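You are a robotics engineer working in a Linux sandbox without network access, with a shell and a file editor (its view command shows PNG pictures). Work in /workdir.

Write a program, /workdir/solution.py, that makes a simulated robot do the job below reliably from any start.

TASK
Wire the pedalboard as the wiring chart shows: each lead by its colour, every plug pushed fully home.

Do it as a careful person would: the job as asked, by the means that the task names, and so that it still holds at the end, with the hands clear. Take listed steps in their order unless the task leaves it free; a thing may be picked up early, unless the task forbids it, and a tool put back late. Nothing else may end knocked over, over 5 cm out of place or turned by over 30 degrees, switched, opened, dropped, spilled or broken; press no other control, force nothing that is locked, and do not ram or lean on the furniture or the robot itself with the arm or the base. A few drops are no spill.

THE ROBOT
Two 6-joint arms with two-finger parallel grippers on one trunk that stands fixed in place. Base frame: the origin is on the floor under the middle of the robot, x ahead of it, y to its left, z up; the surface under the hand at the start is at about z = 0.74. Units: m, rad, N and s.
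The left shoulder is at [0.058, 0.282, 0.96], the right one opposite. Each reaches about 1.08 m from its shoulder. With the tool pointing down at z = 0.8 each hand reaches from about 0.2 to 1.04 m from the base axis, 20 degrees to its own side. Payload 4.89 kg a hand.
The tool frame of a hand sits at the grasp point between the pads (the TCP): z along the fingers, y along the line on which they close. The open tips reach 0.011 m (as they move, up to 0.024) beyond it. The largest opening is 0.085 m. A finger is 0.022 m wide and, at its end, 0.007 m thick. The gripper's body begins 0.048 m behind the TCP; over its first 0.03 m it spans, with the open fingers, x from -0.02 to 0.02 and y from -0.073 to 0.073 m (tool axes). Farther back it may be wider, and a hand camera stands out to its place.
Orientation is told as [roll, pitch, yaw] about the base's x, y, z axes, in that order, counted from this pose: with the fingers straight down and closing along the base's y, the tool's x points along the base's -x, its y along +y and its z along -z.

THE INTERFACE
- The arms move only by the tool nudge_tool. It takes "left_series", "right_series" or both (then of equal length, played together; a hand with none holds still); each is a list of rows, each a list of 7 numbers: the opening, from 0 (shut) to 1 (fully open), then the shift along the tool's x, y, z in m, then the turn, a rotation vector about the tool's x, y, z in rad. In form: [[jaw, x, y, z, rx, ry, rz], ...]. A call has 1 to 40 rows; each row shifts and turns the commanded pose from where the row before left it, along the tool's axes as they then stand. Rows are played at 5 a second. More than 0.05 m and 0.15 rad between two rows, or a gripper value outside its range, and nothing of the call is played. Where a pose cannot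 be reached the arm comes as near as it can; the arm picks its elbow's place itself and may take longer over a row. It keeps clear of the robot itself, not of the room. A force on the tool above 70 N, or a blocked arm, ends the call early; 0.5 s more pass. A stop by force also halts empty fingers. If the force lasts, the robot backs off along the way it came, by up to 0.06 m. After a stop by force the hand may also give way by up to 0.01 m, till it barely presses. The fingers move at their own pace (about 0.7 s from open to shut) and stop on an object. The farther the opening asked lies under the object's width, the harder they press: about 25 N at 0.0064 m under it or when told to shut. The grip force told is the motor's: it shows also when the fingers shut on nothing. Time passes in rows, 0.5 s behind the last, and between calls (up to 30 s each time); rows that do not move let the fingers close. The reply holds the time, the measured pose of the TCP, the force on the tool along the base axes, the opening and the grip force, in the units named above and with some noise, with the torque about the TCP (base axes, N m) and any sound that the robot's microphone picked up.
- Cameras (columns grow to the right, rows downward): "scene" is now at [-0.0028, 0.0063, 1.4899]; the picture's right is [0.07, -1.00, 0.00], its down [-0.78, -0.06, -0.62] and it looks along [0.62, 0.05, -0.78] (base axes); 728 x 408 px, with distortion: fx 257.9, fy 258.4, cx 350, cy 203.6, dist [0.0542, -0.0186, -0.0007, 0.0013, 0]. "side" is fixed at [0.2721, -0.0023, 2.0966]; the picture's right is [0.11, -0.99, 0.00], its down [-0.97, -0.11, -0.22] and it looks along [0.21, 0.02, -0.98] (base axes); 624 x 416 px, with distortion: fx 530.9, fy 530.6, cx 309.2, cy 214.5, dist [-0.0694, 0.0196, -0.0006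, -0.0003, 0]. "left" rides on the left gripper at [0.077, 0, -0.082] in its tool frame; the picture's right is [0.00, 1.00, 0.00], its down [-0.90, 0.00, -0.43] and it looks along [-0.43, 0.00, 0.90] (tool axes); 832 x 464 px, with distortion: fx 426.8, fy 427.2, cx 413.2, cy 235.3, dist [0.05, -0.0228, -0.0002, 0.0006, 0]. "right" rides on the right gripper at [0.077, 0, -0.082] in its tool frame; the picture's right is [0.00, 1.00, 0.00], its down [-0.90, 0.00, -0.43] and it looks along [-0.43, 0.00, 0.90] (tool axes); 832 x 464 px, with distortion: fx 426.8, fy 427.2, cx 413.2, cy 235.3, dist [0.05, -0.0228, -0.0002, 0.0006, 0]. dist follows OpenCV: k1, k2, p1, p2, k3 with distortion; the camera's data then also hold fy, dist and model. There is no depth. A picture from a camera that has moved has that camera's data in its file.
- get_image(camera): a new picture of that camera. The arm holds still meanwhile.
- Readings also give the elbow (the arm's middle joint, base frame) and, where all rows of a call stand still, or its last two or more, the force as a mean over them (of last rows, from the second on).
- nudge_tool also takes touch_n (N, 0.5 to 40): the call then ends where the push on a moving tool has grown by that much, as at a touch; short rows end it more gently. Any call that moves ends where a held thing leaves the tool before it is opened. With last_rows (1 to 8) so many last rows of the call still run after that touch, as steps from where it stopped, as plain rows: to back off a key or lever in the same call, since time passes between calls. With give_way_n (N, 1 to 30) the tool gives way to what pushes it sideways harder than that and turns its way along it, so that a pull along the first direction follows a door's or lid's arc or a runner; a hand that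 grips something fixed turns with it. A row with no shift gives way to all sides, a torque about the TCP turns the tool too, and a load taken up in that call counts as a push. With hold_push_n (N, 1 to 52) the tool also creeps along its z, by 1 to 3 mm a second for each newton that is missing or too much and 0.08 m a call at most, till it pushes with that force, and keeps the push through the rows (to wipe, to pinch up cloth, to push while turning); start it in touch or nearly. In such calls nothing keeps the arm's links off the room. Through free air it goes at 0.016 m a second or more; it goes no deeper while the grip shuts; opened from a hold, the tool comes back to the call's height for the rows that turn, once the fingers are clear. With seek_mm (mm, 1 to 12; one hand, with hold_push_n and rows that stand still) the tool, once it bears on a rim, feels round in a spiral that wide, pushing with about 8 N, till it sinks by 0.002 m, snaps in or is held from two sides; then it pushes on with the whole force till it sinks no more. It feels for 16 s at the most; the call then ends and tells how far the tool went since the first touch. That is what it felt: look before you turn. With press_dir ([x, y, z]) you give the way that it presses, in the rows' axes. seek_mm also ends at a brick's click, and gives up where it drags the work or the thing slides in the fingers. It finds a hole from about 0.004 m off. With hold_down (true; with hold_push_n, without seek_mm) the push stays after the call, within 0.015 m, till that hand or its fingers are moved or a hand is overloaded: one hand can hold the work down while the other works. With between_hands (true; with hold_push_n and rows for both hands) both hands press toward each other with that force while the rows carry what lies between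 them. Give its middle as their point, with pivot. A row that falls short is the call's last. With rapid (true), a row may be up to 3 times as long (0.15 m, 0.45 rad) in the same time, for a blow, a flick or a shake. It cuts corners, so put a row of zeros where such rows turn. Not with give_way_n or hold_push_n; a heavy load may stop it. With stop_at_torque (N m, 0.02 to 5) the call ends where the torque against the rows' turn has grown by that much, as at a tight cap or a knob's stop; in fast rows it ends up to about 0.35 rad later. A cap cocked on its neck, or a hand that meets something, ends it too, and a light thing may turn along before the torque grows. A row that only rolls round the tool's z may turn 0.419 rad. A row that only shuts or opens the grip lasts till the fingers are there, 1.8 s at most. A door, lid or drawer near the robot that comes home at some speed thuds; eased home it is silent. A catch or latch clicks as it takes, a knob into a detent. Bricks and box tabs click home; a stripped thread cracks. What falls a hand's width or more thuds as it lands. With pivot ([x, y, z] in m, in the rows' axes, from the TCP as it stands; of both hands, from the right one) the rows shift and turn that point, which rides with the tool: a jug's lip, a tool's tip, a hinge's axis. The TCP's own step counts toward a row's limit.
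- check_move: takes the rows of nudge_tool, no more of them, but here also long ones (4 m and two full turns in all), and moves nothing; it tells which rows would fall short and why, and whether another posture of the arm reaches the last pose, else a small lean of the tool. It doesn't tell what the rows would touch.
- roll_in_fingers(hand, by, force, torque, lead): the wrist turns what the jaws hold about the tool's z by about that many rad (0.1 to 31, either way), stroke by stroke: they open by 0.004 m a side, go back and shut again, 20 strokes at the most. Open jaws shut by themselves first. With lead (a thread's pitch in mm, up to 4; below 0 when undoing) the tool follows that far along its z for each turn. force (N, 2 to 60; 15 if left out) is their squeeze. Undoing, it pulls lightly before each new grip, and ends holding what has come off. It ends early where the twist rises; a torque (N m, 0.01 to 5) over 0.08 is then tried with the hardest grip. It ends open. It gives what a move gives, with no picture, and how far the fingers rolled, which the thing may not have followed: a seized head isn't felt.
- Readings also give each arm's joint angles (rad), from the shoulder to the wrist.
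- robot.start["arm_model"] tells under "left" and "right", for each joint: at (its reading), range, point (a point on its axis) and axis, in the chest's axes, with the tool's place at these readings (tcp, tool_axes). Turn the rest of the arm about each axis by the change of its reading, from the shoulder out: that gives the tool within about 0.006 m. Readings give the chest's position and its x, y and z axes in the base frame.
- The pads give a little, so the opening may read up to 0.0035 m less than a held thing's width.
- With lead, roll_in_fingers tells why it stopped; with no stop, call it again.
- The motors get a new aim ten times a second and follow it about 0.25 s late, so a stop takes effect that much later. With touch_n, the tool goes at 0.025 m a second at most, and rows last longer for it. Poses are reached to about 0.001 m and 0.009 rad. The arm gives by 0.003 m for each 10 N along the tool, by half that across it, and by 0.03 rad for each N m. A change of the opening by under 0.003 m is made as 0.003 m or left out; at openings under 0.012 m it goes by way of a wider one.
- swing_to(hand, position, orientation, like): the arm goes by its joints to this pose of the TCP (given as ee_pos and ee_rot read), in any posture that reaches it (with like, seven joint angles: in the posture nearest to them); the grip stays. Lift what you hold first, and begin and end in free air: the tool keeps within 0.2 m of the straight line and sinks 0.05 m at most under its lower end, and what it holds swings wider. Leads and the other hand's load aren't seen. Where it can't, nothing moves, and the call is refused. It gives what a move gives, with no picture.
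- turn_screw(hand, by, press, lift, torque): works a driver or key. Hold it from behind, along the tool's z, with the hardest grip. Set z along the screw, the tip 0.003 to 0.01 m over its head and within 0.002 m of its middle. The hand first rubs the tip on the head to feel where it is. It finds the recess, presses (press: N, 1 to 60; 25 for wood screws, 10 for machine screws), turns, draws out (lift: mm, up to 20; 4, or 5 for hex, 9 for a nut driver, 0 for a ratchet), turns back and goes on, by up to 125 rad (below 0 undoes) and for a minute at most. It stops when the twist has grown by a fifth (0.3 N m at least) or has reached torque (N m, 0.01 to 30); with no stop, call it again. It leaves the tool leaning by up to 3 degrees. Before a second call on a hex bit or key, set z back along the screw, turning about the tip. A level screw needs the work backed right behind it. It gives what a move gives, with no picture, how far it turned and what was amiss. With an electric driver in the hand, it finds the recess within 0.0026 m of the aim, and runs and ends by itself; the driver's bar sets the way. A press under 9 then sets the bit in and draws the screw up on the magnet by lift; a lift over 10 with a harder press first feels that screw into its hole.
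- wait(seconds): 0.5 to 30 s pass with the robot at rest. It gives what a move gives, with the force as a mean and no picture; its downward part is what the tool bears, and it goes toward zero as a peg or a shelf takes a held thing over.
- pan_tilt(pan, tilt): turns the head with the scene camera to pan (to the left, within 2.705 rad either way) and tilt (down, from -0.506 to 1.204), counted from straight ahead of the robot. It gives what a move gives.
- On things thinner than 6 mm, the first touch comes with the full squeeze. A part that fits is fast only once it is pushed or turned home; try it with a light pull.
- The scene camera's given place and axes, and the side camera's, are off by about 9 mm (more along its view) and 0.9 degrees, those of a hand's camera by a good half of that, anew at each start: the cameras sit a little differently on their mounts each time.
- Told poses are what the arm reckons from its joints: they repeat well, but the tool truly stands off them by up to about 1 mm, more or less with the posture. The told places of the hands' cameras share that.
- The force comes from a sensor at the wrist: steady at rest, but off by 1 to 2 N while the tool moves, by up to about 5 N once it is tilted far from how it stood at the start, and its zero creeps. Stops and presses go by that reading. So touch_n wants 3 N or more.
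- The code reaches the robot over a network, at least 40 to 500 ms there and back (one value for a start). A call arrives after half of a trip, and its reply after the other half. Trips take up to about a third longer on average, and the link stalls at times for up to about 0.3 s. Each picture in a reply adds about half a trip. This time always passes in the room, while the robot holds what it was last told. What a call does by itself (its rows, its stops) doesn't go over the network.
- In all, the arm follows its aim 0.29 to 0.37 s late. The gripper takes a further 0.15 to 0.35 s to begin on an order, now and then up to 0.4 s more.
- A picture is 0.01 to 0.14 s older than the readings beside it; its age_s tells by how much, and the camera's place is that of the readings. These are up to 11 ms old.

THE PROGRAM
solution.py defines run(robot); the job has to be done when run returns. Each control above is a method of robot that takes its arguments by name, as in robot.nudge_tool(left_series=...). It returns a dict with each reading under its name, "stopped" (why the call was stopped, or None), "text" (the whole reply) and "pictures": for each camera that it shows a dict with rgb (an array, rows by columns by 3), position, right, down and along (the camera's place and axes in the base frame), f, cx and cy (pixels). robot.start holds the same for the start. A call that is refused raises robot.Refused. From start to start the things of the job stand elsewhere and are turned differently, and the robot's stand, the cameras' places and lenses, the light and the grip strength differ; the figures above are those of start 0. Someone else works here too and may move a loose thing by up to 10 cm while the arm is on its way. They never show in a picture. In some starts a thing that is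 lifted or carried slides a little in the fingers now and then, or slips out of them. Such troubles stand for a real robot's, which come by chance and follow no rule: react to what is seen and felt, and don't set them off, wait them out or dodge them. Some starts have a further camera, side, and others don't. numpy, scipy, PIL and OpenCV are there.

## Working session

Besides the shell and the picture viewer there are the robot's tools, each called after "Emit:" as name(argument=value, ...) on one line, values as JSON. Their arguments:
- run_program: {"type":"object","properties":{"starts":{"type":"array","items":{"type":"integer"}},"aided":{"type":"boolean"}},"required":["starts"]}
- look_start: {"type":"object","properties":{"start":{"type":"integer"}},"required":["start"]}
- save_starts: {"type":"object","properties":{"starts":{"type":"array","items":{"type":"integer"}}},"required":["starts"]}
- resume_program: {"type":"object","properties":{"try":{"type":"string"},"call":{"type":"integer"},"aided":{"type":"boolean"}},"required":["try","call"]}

Start 0 reads:
time: 0.0
left_ee_pos: [0.5769, 0.2773, 1.0769]
left_ee_rot: [0.0, 0.0, 0.0]
left_wrist_force: [0.0, 0.0, 0.0]
left_torque: [0.0, 0.0, 0.0]
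left_grip_width: 0.0852
left_finger_force: 0.1
left_joint angles: [0.016, 0.077, 0.0, 1.66, 1.737, 1.571, 0.017]
left_elbow: [0.093, 0.4119, 1.3841]
right_ee_pos: [0.5348, -0.1679, 1.0695]
right_ee_rot: [0.002, 0.0, 0.0]
right_wrist_force: [0.0, 0.0, 0.0]
right_torque: [0.0, 0.0, 0.0]
right_grip_width: 0.0852
right_finger_force: 0.0
right_joint angles: [0.236, 0.084, 0.0, 1.672, 1.754, 1.569, 0.236]
right_elbow: [0.093, -0.4049, 1.3841]
chest position: [0.0, 0.0001, 0.9601]
chest axes: [[1.0, 0.0, 0.0], [0.0, 1.0, 0.0], [0.0, 0.0, 1.0]]
head pan, tilt: [0.075, 0.901]
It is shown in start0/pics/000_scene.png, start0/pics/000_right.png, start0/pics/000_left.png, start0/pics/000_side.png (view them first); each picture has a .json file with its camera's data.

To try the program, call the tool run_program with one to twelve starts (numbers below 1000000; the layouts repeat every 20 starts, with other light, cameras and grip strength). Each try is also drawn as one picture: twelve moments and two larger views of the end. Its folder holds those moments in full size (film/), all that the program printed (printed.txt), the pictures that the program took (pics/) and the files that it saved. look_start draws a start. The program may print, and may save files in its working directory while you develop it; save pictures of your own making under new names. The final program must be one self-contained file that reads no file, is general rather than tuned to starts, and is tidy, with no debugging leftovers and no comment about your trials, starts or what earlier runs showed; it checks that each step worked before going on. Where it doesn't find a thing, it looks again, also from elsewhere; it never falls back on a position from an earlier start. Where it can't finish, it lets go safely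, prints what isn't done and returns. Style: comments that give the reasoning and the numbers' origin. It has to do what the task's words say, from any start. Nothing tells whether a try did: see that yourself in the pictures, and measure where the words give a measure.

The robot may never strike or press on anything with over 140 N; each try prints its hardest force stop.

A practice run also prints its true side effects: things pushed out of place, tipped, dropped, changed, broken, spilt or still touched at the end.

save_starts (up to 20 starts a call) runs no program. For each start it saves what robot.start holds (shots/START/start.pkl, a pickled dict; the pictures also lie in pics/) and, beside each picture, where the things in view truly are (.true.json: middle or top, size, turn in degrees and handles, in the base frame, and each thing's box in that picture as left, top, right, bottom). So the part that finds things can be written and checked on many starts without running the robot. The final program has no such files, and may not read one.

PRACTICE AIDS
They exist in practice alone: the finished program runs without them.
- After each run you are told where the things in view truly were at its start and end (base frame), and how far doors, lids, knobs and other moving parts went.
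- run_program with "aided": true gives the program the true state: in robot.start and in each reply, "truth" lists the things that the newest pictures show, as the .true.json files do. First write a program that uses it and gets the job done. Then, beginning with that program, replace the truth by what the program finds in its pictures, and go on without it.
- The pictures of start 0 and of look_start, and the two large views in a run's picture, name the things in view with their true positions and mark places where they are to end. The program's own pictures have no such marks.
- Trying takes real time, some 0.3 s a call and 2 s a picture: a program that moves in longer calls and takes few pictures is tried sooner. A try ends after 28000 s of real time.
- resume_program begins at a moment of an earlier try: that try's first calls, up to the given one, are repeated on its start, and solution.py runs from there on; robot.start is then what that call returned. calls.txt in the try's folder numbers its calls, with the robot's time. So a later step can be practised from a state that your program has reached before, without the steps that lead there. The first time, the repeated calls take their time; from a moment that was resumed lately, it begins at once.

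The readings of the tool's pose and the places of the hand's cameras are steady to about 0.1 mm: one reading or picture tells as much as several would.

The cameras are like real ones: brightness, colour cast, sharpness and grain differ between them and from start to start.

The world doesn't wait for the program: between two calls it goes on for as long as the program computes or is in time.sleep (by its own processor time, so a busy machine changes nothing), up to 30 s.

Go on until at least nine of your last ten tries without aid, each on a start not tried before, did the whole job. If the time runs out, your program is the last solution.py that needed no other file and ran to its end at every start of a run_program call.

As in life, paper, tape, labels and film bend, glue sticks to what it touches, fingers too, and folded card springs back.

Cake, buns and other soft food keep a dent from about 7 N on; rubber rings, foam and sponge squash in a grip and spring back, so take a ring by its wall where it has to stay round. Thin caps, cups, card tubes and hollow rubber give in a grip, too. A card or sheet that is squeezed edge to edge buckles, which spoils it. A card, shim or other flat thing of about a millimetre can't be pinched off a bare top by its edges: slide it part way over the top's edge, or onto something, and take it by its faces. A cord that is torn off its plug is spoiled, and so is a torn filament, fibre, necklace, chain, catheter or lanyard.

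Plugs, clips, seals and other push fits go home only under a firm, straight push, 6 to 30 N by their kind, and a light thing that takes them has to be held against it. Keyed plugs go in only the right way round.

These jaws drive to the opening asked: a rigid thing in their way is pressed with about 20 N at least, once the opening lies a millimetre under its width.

```bash
cd /workdir; ls -laR . | head -50; nproc; free -g; python3 -c "import cv2, scipy, numpy; print(cv2.__version__, scipy.__version__, numpy.__version__)"
```

```text
.:
total 16
drwxr-xr-x  4 agent agent 4096 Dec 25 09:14 .
drwxr-xr-x 22 root  root  4096 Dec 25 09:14 ..
drwxr-xr-x  2 agent agent 4096 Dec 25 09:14 pics
drwxr-xr-x  3 agent agent 4096 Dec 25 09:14 start0

./pics:
total 8
drwxr-xr-x 2 agent agent 4096 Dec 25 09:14 .
drwxr-xr-x 4 agent agent 4096 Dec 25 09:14 ..

./start0:
total 12
drwxr-xr-x 3 agent agent 4096 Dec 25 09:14 .
drwxr-xr-x 4 agent agent 4096 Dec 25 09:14 ..
drwxr-xr-x 2 agent agent 4096 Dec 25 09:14 pics

./start0/pics:
total 1648
drwxr-xr-x 2 agent agent   4096 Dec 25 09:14 .
drwxr-xr-x 3 agent agent   4096 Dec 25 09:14 ..
-rw-r--r-- 1 agent agent    274 Jan  1  1970 000_left.json
-rw-r--r-- 1 agent agent 436909 Jan  1  1970 000_left.png
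-rw-r--r-- 1 agent agent    272 Jan  1  1970 000_right.json
-rw-r--r-- 1 agent agent 428331 Jan  1  1970 000_right.png
-rw-r--r-- 1 agent agent    277 Jan  1  1970 000_scene.json
-rw-r--r-- 1 agent agent 407723 Jan  1  1970 000_scene.png
-rw-r--r-- 1 agent agent    279 Jan  1  1970 000_side.json
-rw-r--r-- 1 agent agent 381194 Jan  1  1970 000_side.png
2
               total        used        free      shared  buff/cache   available
Mem:               3           0           3           0           0           3
Swap:              0           0           0
4.12.0 1.16.1 2.3.5
```

View /workdir/start0/pics/000_scene.png

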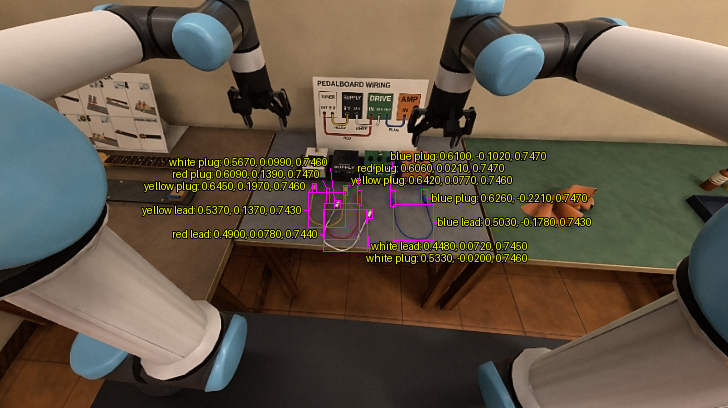

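View /workdir/start0/pics/000_right.png

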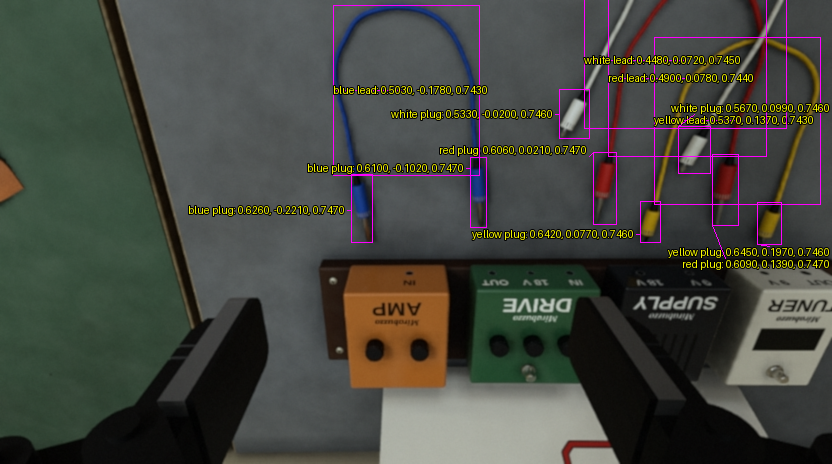

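View /workdir/start0/pics/000_left.png

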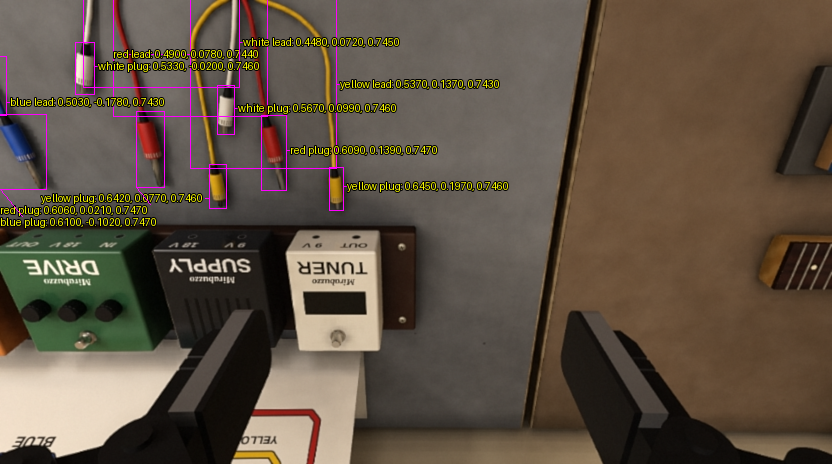

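View /workdir/start0/pics/000_side.png

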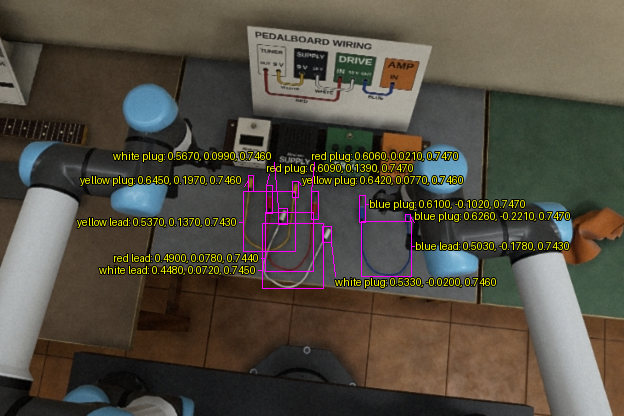

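Emit:
save_starts(starts=[0,1,2,3,4,5,6,7,8,9,10,11,12,13,14,15,16,17,18,19])

```text
shots/0: start.pkl, pics/000_scene.true.json, pics/000_right.true.json, pics/000_left.true.json, pics/000_side.true.json
shots/1: start.pkl, pics/000_scene.true.json, pics/000_right.true.json, pics/000_left.true.json, pics/000_side.true.json
shots/2: start.pkl, pics/000_scene.true.json, pics/000_right.true.json, pics/000_left.true.json, pics/000_side.true.json
shots/3: start.pkl, pics/000_scene.true.json, pics/000_right.true.json, pics/000_left.true.json, pics/000_side.true.json
shots/4: start.pkl, pics/000_scene.true.json, pics/000_right.true.json, pics/000_left.true.json, pics/000_side.true.json
shots/5: start.pkl, pics/000_scene.true.json, pics/000_right.true.json, pics/000_left.true.json, pics/000_side.true.json
shots/6: start.pkl, pics/000_scene.true.json, pics/000_right.true.json, pics/000_left.true.json, pics/000_side.true.json
shots/7: start.pkl, pics/000_scene.true.json, pics/000_right.true.json, pics/000_left.true.json, pics/000_side.true.json
shots/8: start.pkl, pics/000_scene.true.json, pics/000_right.true.json, pics/000_left.true.json, pics/000_side.true.json
shots/9: start.pkl, pics/000_scene.true.json, pics/000_right.true.json, pics/000_left.true.json, pics/000_side.true.json
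shots/10: start.pkl, pics/000_scene.true.json, pics/000_right.true.json, pics/000_left.true.json, pics/000_side.true.json
shots/11: start.pkl, pics/000_scene.true.json, pics/000_right.true.json, pics/000_left.true.json, pics/000_side.true.json
shots/12: start.pkl, pics/000_scene.true.json, pics/000_right.true.json, pics/000_left.true.json, pics/000_side.true.json
shots/13: start.pkl, pics/000_scene.true.json, pics/000_right.true.json, pics/000_left.true.json, pics/000_side.true.json
shots/14: start.pkl, pics/000_scene.true.json, pics/000_right.true.json, pics/000_left.true.json, pics/000_side.true.json
shots/15: start.pkl, pics/000_scene.true.json, pics/000_right.true.json, pics/000_left.true.json, pics/000_side.true.json
shots/16: start.pkl, pics/000_scene.true.json, pics/000_right.true.json, pics/000_left.true.json, pics/000_side.true.json
shots/17: start.pkl, pics/000_scene.true.json, pics/000_right.true.json, pics/000_left.true.json, pics/000_side.true.json
shots/18: start.pkl, pics/000_scene.true.json, pics/000_right.true.json, pics/000_left.true.json, pics/000_side.true.json
shots/19: start.pkl, pics/000_scene.true.json, pics/000_right.true.json, pics/000_left.true.json, pics/000_side.true.json
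```

```bash
cd /workdir; cat start0/pics/*.json; ls -R shots | head -40
```

```text
{"position": [0.5003, 0.2773, 1.1574], "right": [-0.0006, 1.0, -0.0016], "down": [0.9025, 0.0012, 0.4308], "along": [0.4308, -0.0012, -0.9025], "f": 426.8, "cx": 413.2, "cy": 235.3, "fy": 427.2, "dist": [0.05, -0.0228, -0.0002, 0.0006, 0], "model": "radial", "age_s": 0.049}{"position": [0.4575, -0.1679, 1.1521], "right": [0.0008, 1.0, -0.0], "down": [0.9028, -0.0007, 0.4301], "along": [0.4301, -0.0003, -0.9028], "f": 426.8, "cx": 413.2, "cy": 235.3, "fy": 427.2, "dist": [0.05, -0.0228, -0.0002, 0.0006, 0], "model": "radial", "age_s": 0.045}{"position": [-0.0028, 0.0063, 1.4899], "right": [0.0748, -0.9972, 0.0], "down": [-0.782, -0.0587, -0.6205], "along": [0.6188, 0.0464, -0.7842], "f": 257.9, "cx": 350.0, "cy": 203.6, "fy": 258.4, "dist": [0.0542, -0.0186, -0.0007, 0.0013, 0], "model": "radial", "age_s": 0.014}{"position": [0.2721, -0.0023, 2.0966], "right": [0.1114, -0.9938, 0.0], "down": [-0.9703, -0.1088, -0.2163], "along": [0.2149, 0.0241, -0.9763], "f": 530.9, "cx": 309.2, "cy": 214.5, "fy": 530.6, "dist": [-0.0694, 0.0196, -0.0006, -0.0003, 0], "model": "radial", "age_s": 0.095}shots:
0
1
10
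11
12
13
14
15
16
17
18
19
2
3
4
5
6
7
8
9

shots/0:
pics
start.pkl

shots/0/pics:
000_left.json
000_left.png
000_left.true.json
000_right.json
000_right.png
000_right.true.json
000_scene.json
000_scene.png
000_scene.true.json
000_side.json
000_side.png
000_side.true.json
```

```bash
cd /workdir; cat shots/0/pics/000_scene.true.json; echo; python3 -c "
import pickle
s=pickle.load(open('shots/0/start.pkl','rb'))
for k,v in s.items():
    if k=='pictures':
        for c,p in v.items(): print(c,{a:(b if a!='rgb' else b.shape) for a,b in p.items()})
    else: print(k,v)
"
```

```text
{"time_s": 0.0, "things": [{"name": "yellow lead", "centre": [0.537, 0.137, 0.743], "corners": [[0.496, 0.185, 0.742], [0.49, 0.094, 0.742], [0.622, 0.077, 0.746], [0.624, 0.197, 0.746]], "top_z": 0.746, "box": [308, 192, 345, 227]}, {"name": "yellow plug", "centre": [0.645, 0.197, 0.746], "size": [0.012, 0.012, 0.046], "yaw": -90.0, "tilt": 90, "foot_top_z": [0.74, 0.752], "box": [312, 183, 316, 192]}, {"name": "yellow plug", "centre": [0.642, 0.077, 0.746], "size": [0.012, 0.012, 0.046], "yaw": -91.0, "tilt": 90, "foot_top_z": [0.74, 0.752], "box": [343, 185, 347, 195]}, {"name": "red lead", "centre": [0.49, 0.078, 0.744], "corners": [[0.442, 0.112, 0.745], [0.439, 0.045, 0.742], [0.571, 0.021, 0.747], [0.574, 0.136, 0.747]], "top_z": 0.747, "box": [324, 203, 359, 239]}, {"name": "red plug", "centre": [0.609, 0.139, 0.747], "size": [0.014, 0.014, 0.074], "yaw": -84.0, "tilt": 90, "foot_top_z": [0.739, 0.755], "box": [326, 188, 329, 203]}, {"name": "red plug", "centre": [0.606, 0.021, 0.747], "size": [0.014, 0.014, 0.074], "yaw": -91.0, "tilt": 90, "foot_top_z": [0.74, 0.754], "box": [357, 190, 361, 205]}, {"name": "white lead", "centre": [0.448, 0.072, 0.745], "corners": [[0.39, 0.048, 0.742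], [0.513, -0.012, 0.746], [0.547, 0.105, 0.746], [0.412, 0.126, 0.749]], "top_z": 0.751, "box": [323, 209, 367, 251]}, {"name": "white plug", "centre": [0.567, 0.099, 0.746], "size": [0.012, 0.012, 0.046], "yaw": -106.0, "tilt": 90, "foot_top_z": [0.739, 0.753], "box": [334, 200, 340, 209]}, {"name": "white plug", "centre": [0.533, -0.02, 0.746], "size": [0.012, 0.012, 0.046], "yaw": -111.0, "tilt": 90, "foot_top_z": [0.739, 0.752], "box": [366, 209, 372, 218]}, {"name": "blue lead", "centre": [0.503, -0.178, 0.743], "corners": [[0.455, -0.144, 0.742], [0.461, -0.223, 0.742], [0.592, -0.226, 0.747], [0.575, -0.107, 0.747]], "top_z": 0.747, "box": [393, 204, 433, 240]}, {"name": "blue plug", "centre": [0.61, -0.102, 0.747], "size": [0.014, 0.014, 0.074], "yaw": -82.0, "tilt": 90, "foot_top_z": [0.74, 0.754], "box": [390, 190, 395, 206]}, {"name": "blue plug", "centre": [0.626, -0.221, 0.747], "size": [0.014, 0.014, 0.074], "yaw": -82.0, "tilt": 90, "foot_top_z": [0.74, 0.754], "box": [421, 189, 427, 204]}]}
stopped None
text time: 0.0
left_ee_pos: [0.5769, 0.2773, 1.0769]
left_ee_rot: [0.0, 0.0, 0.0]
left_wrist_force: [0.0, 0.0, 0.0]
left_torque: [0.0, 0.0, 0.0]
left_grip_width: 0.0852
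left_finger_force: 0.1
left_joint angles: [0.016, 0.077, 0.0, 1.66, 1.737, 1.571, 0.017]
left_elbow: [0.093, 0.4119, 1.3841]
right_ee_pos: [0.5348, -0.1679, 1.0695]
right_ee_rot: [0.002, 0.0, 0.0]
right_wrist_force: [0.0, 0.0, 0.0]
right_torque: [0.0, 0.0, 0.0]
right_grip_width: 0.0852
right_finger_force: 0.0
right_joint angles: [0.236, 0.084, 0.0, 1.672, 1.754, 1.569, 0.236]
right_elbow: [0.093, -0.4049, 1.3841]
chest position: [0.0, 0.0001, 0.9601]
chest axes: [[1.0, 0.0, 0.0], [0.0, 1.0, 0.0], [0.0, 0.0, 1.0]]
head pan, tilt: [0.075, 0.901]
time 0.0
left_ee_pos [0.5769, 0.2773, 1.0769]
left_ee_rot [0.0, 0.0, 0.0]
left_wrist_force [0.0, 0.0, 0.0]
left_torque [0.0, 0.0, 0.0]
left_grip_width 0.0852
left_finger_force 0.1
left_joint angles [0.016, 0.077, 0.0, 1.66, 1.737, 1.571, 0.017]
left_elbow [0.093, 0.4119, 1.3841]
right_ee_pos [0.5348, -0.1679, 1.0695]
right_ee_rot [0.002, 0.0, 0.0]
right_wrist_force [0.0, 0.0, 0.0]
right_torque [0.0, 0.0, 0.0]
right_grip_width 0.0852
right_finger_force 0.0
right_joint angles [0.236, 0.084, 0.0, 1.672, 1.754, 1.569, 0.236]
right_elbow [0.093, -0.4049, 1.3841]
chest position [0.0, 0.0001, 0.9601]
chest axes [[1.0, 0.0, 0.0], [0.0, 1.0, 0.0], [0.0, 0.0, 1.0]]
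head pan, tilt [0.075, 0.901]
scene {'position': array([-0.0028,  0.0063,  1.4899]), 'right': array([ 0.0748, -0.9972,  0.    ]), 'down': array([-0.782 , -0.0587, -0.6205]), 'along': array([ 0.6188,  0.0464, -0.7842]), 'f': 257.9, 'cx': 350.0, 'cy': 203.6, 'fy': 258.4, 'dist': array([ 0.0542, -0.0186, -0.0007,  0.0013,  0.    ]), 'model': 'radial', 'age_s': 0.014, 'rgb': (408, 728, 3)}
right {'position': array([ 0.4575, -0.1679,  1.1521]), 'right': array([ 8.e-04,  1.e+00, -0.e+00]), 'down': array([ 9.028e-01, -7.000e-04,  4.301e-01]), 'along': array([ 4.301e-01, -3.000e-04, -9.028e-01]), 'f': 426.8, 'cx': 413.2, 'cy': 235.3, 'fy': 427.2, 'dist': array([ 0.05  , -0.0228, -0.0002,  0.0006,  0.    ]), 'model': 'radial', 'age_s': 0.045, 'rgb': (464, 832, 3)}
left {'position': array([0.5003, 0.2773, 1.1574]), 'right': array([-6.0e-04,  1.0e+00, -1.6e-03]), 'down': array([0.9025, 0.0012, 0.4308]), 'along': array([ 0.4308, -0.0012, -0.9025]), 'f': 426.8, 'cx': 413.2, 'cy': 235.3, 'fy': 427.2, 'dist': array([ 0.05  , -0.0228, -0.0002,  0.0006,  0.    ]), 'model': 'radial', 'age_s': 0.049, 'rgb': (464, 832, 3)}
side {'position': array([ 0.2721, -0.0023,  2.0966]), 'right': array([ 0.1114, -0.9938,  0.    ]), 'down': array([-0.9703, -0.1088, -0.2163]), 'along': array([ 0.2149,  0.0241, -0.9763]), 'f': 530.9, 'cx': 309.2, 'cy': 214.5, 'fy': 530.6, 'dist': array([-0.0694,  0.0196, -0.0006, -0.0003,  0.    ]), 'model': 'radial', 'age_s': 0.095, 'rgb': (416, 624, 3)}
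arm_model {'left': {'at': [0.01623, 0.07697, 0.0, 1.66051, 1.73748, 1.57027, 0.0171], 'range': [[-2.96706, 2.96706], [-1.65806, 1.95477], [0.0, 0.0], [0.03491, 2.86234], [-1.15192, 4.76475], [-2.96706, 2.96706], [-3.05433, 3.05433]], 'point': [[0.06, 0.42, 0.0], [0.0578, 0.282, 0.0], [0.0578, 0.282, 0.0], [0.0926, 0.4125, 0.4237], [0.4791, 0.4062, 0.3587], [0.477, 0.2792, 0.3587], [0.577, 0.2775, 0.2587]], 'axis': [[0.0, 0.0, -1.0], [0.0163, 0.9999, 0.0], [0.0, 0.0, 0.0], [0.0163, 0.9999, 0.0], [-0.0163, -0.9999, 0.0], [0.9999, -0.0163, 0.0], [0.0, 0.0006, 1.0]], 'slides': [False, False, False, False, False, False, False], 'tcp': [0.577, 0.2774, 0.1167], 'tool_axes': [[-1.0, -0.0009, 0.0], [-0.0009, 1.0, -0.0006], [0.0, -0.0006, -1.0]]}, 'right': {'at': [0.23597, 0.08325, 0.0, 1.67168, 1.75423, 1.56957, 0.23614], 'range': [[-2.96706, 2.96706], [-1.65806, 1.95477], [0.0, 0.0], [0.03491, 2.86234], [-1.15192, 4.76475], [-2.96706, 2.96706], [-3.05433, 3.05433]], 'point': [[0.06, -0.42, 0.0], [0.0277, -0.2858, 0.0], [0.0277, -0.2858, 0.0], [0.0927, -0.4049, 0.4235], [0.4674, -0.3149, 0.3518], [0.4377, -0.1914, 0.3518], [0.5349, -0.1679, 0.2517]], 'axis': [[0.0, 0.0, 1.0], [-0.2337, 0.9723, 0.0], [0.0, 0.0, 0.0], [-0.2337, 0.9723, 0.0], [0.2337, -0.9723, 0.0], [-0.9723, -0.2337, 0.0006], [-0.0009, 0.001, -1.0]], 'slides': [False, False, False, False, False, False, False], 'tcp': [0.5347, -0.1678, 0.1097], 'tool_axes': [[-1.0, 0.0003, 0.0009], [0.0003, 1.0, 0.001], [-0.0009, 0.001, -1.0]]}}
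```

```bash
cd /workdir; mkdir -p v; python3 -c "
import pickle,cv2,numpy as np
for g in range(2):
  rows=[]
  for r in range(5):
    row=[]
    for c in range(2):
        i=g*10+r*2+c
        s=pickle.load(open(f'shots/{i}/start.pkl','rb'))
        im=s['pictures']['scene']['rgb'][:,:,::-1].copy()
        cv2.putText(im,str(i),(10,30),0,1,(0,255,255),2)
        row.append(cv2.resize(im,(728,408)))
        print(i,list(s['pictures']),s['left_ee_pos'],s['right_ee_pos'],s['chest position'],s['head pan, tilt'],[p['rgb'].shape for p in s['pictures'].values()],[p['f'] for p in s['pictures'].values()])
    rows.append(np.hstack(row))
  cv2.imwrite(f'v/scenes{g}.png',np.vstack(rows))
"
```

```text
0 ['scene', 'right', 'left', 'side'] [0.5769, 0.2773, 1.0769] [0.5348, -0.1679, 1.0695] [0.0, 0.0001, 0.9601] [0.075, 0.901] [(408, 728, 3), (464, 832, 3), (464, 832, 3), (416, 624, 3)] [257.9, 426.8, 426.8, 530.9]
1 ['scene', 'right', 'left', 'side'] [0.6701, 0.229, 1.0639] [0.5988, -0.2047, 1.0376] [0.0001, 0.0001, 0.96] [0.017, 0.787] [(408, 728, 3), (464, 832, 3), (464, 832, 3), (416, 624, 3)] [260.9, 426.8, 426.8, 530.9]
2 ['scene', 'right', 'left', 'side'] [0.5295, 0.1835, 1.1045] [0.5612, -0.2917, 1.0449] [-0.0001, 0.0001, 0.9599] [0.129, 0.805] [(408, 728, 3), (464, 832, 3), (464, 832, 3), (416, 624, 3)] [309.5, 426.8, 426.8, 417.3]
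3 ['scene', 'right', 'left', 'side'] [0.5473, 0.1208, 1.109] [0.6371, -0.3395, 1.0239] [0.0, 0.0001, 0.96] [-0.29, 0.911] [(408, 728, 3), (464, 832, 3), (464, 832, 3), (416, 624, 3)] [317.9, 426.8, 426.8, 516.6]
4 ['scene', 'right', 'left', 'side'] [0.5402, 0.1486, 1.0294] [0.534, -0.3522, 1.0908] [0.0001, -0.0, 0.9601] [-0.283, 0.827] [(408, 728, 3), (464, 832, 3), (464, 832, 3), (416, 624, 3)] [281.5, 426.8, 426.8, 356.0]
5 ['scene', 'right', 'left', 'side'] [0.5437, 0.4014, 1.0351] [0.5407, -0.1494, 1.0358] [0.0002, 0.0002, 0.9599] [0.166, 0.904] [(408, 728, 3), (464, 832, 3), (464, 832, 3), (416, 624, 3)] [334.7, 426.8, 426.8, 369.2]
6 ['scene', 'right', 'left', 'side'] [0.5858, 0.3455, 1.1243] [0.6557, -0.2335, 1.0421] [-0.0, -0.0002, 0.9601] [-0.028, 0.831] [(408, 728, 3), (464, 832, 3), (464, 832, 3), (416, 624, 3)] [300.6, 426.8, 426.8, 382.6]
7 ['scene', 'right', 'left', 'side'] [0.5754, 0.1892, 1.113] [0.6008, -0.257, 1.0542] [-0.0, 0.0, 0.96] [0.021, 0.75] [(408, 728, 3), (464, 832, 3), (464, 832, 3), (416, 624, 3)] [288.6, 426.8, 426.8, 464.1]
8 ['scene', 'right', 'left', 'side'] [0.6577, 0.2395, 1.0377] [0.5405, -0.3238, 1.0318] [-0.0001, -0.0, 0.9599] [-0.002, 0.826] [(408, 728, 3), (464, 832, 3), (464, 832, 3), (416, 624, 3)] [253.6, 426.8, 426.8, 346.3]
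9 ['scene', 'right', 'left', 'side'] [0.6304, 0.2284, 1.0306] [0.5082, -0.2369, 1.1076] [-0.0001, 0.0001, 0.9601] [-0.18, 0.946] [(408, 728, 3), (464, 832, 3), (464, 832, 3), (416, 624, 3)] [318.0, 426.8, 426.8, 504.4]
10 ['scene', 'right', 'left', 'side'] [0.5013, 0.2513, 1.1061] [0.5409, -0.1483, 1.0704] [0.0, 0.0, 0.96] [-0.061, 0.85] [(408, 728, 3), (464, 832, 3), (464, 832, 3), (416, 624, 3)] [304.2, 426.8, 426.8, 491.5]
11 ['scene', 'right', 'left', 'side'] [0.6853, 0.3946, 1.0758] [0.5333, -0.173, 1.0189] [-0.0, -0.0001, 0.96] [0.155, 0.74] [(408, 728, 3), (464, 832, 3), (464, 832, 3), (416, 624, 3)] [258.0, 426.8, 426.8, 515.0]
12 ['scene', 'right', 'left', 'side'] [0.669, 0.2255, 1.0239] [0.7059, -0.3913, 1.0372] [0.0001, -0.0001, 0.9601] [-0.19, 0.833] [(408, 728, 3), (464, 832, 3), (464, 832, 3), (416, 624, 3)] [288.4, 426.8, 426.8, 530.2]
13 ['scene', 'right', 'left', 'side'] [0.5223, 0.2946, 1.0583] [0.5276, -0.1887, 1.1258] [0.0001, -0.0001, 0.96] [0.117, 0.806] [(408, 728, 3), (464, 832, 3), (464, 832, 3), (416, 624, 3)] [322.3, 426.8, 426.8, 457.6]
14 ['scene', 'right', 'left', 'side'] [0.6115, 0.2638, 1.1093] [0.6786, -0.3221, 1.053] [-0.0001, -0.0, 0.9599] [0.073, 0.876] [(408, 728, 3), (464, 832, 3), (464, 832, 3), (416, 624, 3)] [260.3, 426.8, 426.8, 530.9]
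15 ['scene', 'right', 'left', 'side'] [0.534, 0.1698, 1.0216] [0.6633, -0.264, 1.0683] [0.0001, -0.0001, 0.9601] [-0.096, 0.859] [(408, 728, 3), (464, 832, 3), (464, 832, 3), (416, 624, 3)] [287.6, 426.8, 426.8, 390.2]
16 ['scene', 'right', 'left', 'side'] [0.5426, 0.1417, 1.0822] [0.5208, -0.2081, 1.0439] [0.0, -0.0001, 0.9601] [-0.059, 0.805] [(408, 728, 3), (464, 832, 3), (464, 832, 3), (416, 624, 3)] [271.5, 426.8, 426.8, 490.0]
17 ['scene', 'right', 'left', 'side'] [0.5193, 0.3303, 1.1137] [0.5201, -0.2092, 1.102] [-0.0, 0.0002, 0.96] [-0.005, 0.819] [(408, 728, 3), (464, 832, 3), (464, 832, 3), (416, 624, 3)] [303.0, 426.8, 426.8, 510.9]
18 ['scene', 'right', 'left', 'side'] [0.6425, 0.2964, 1.0806] [0.6272, -0.223, 1.0641] [0.0, -0.0002, 0.96] [0.138, 0.874] [(408, 728, 3), (464, 832, 3), (464, 832, 3), (416, 624, 3)] [263.2, 426.8, 426.8, 530.9]
19 ['scene', 'right', 'left', 'side'] [0.5286, 0.1863, 1.074] [0.5177, -0.2145, 1.1161] [0.0002, 0.0001, 0.9599] [0.033, 0.888] [(408, 728, 3), (464, 832, 3), (464, 832, 3), (416, 624, 3)] [318.2, 426.8, 426.8, 481.1]
```

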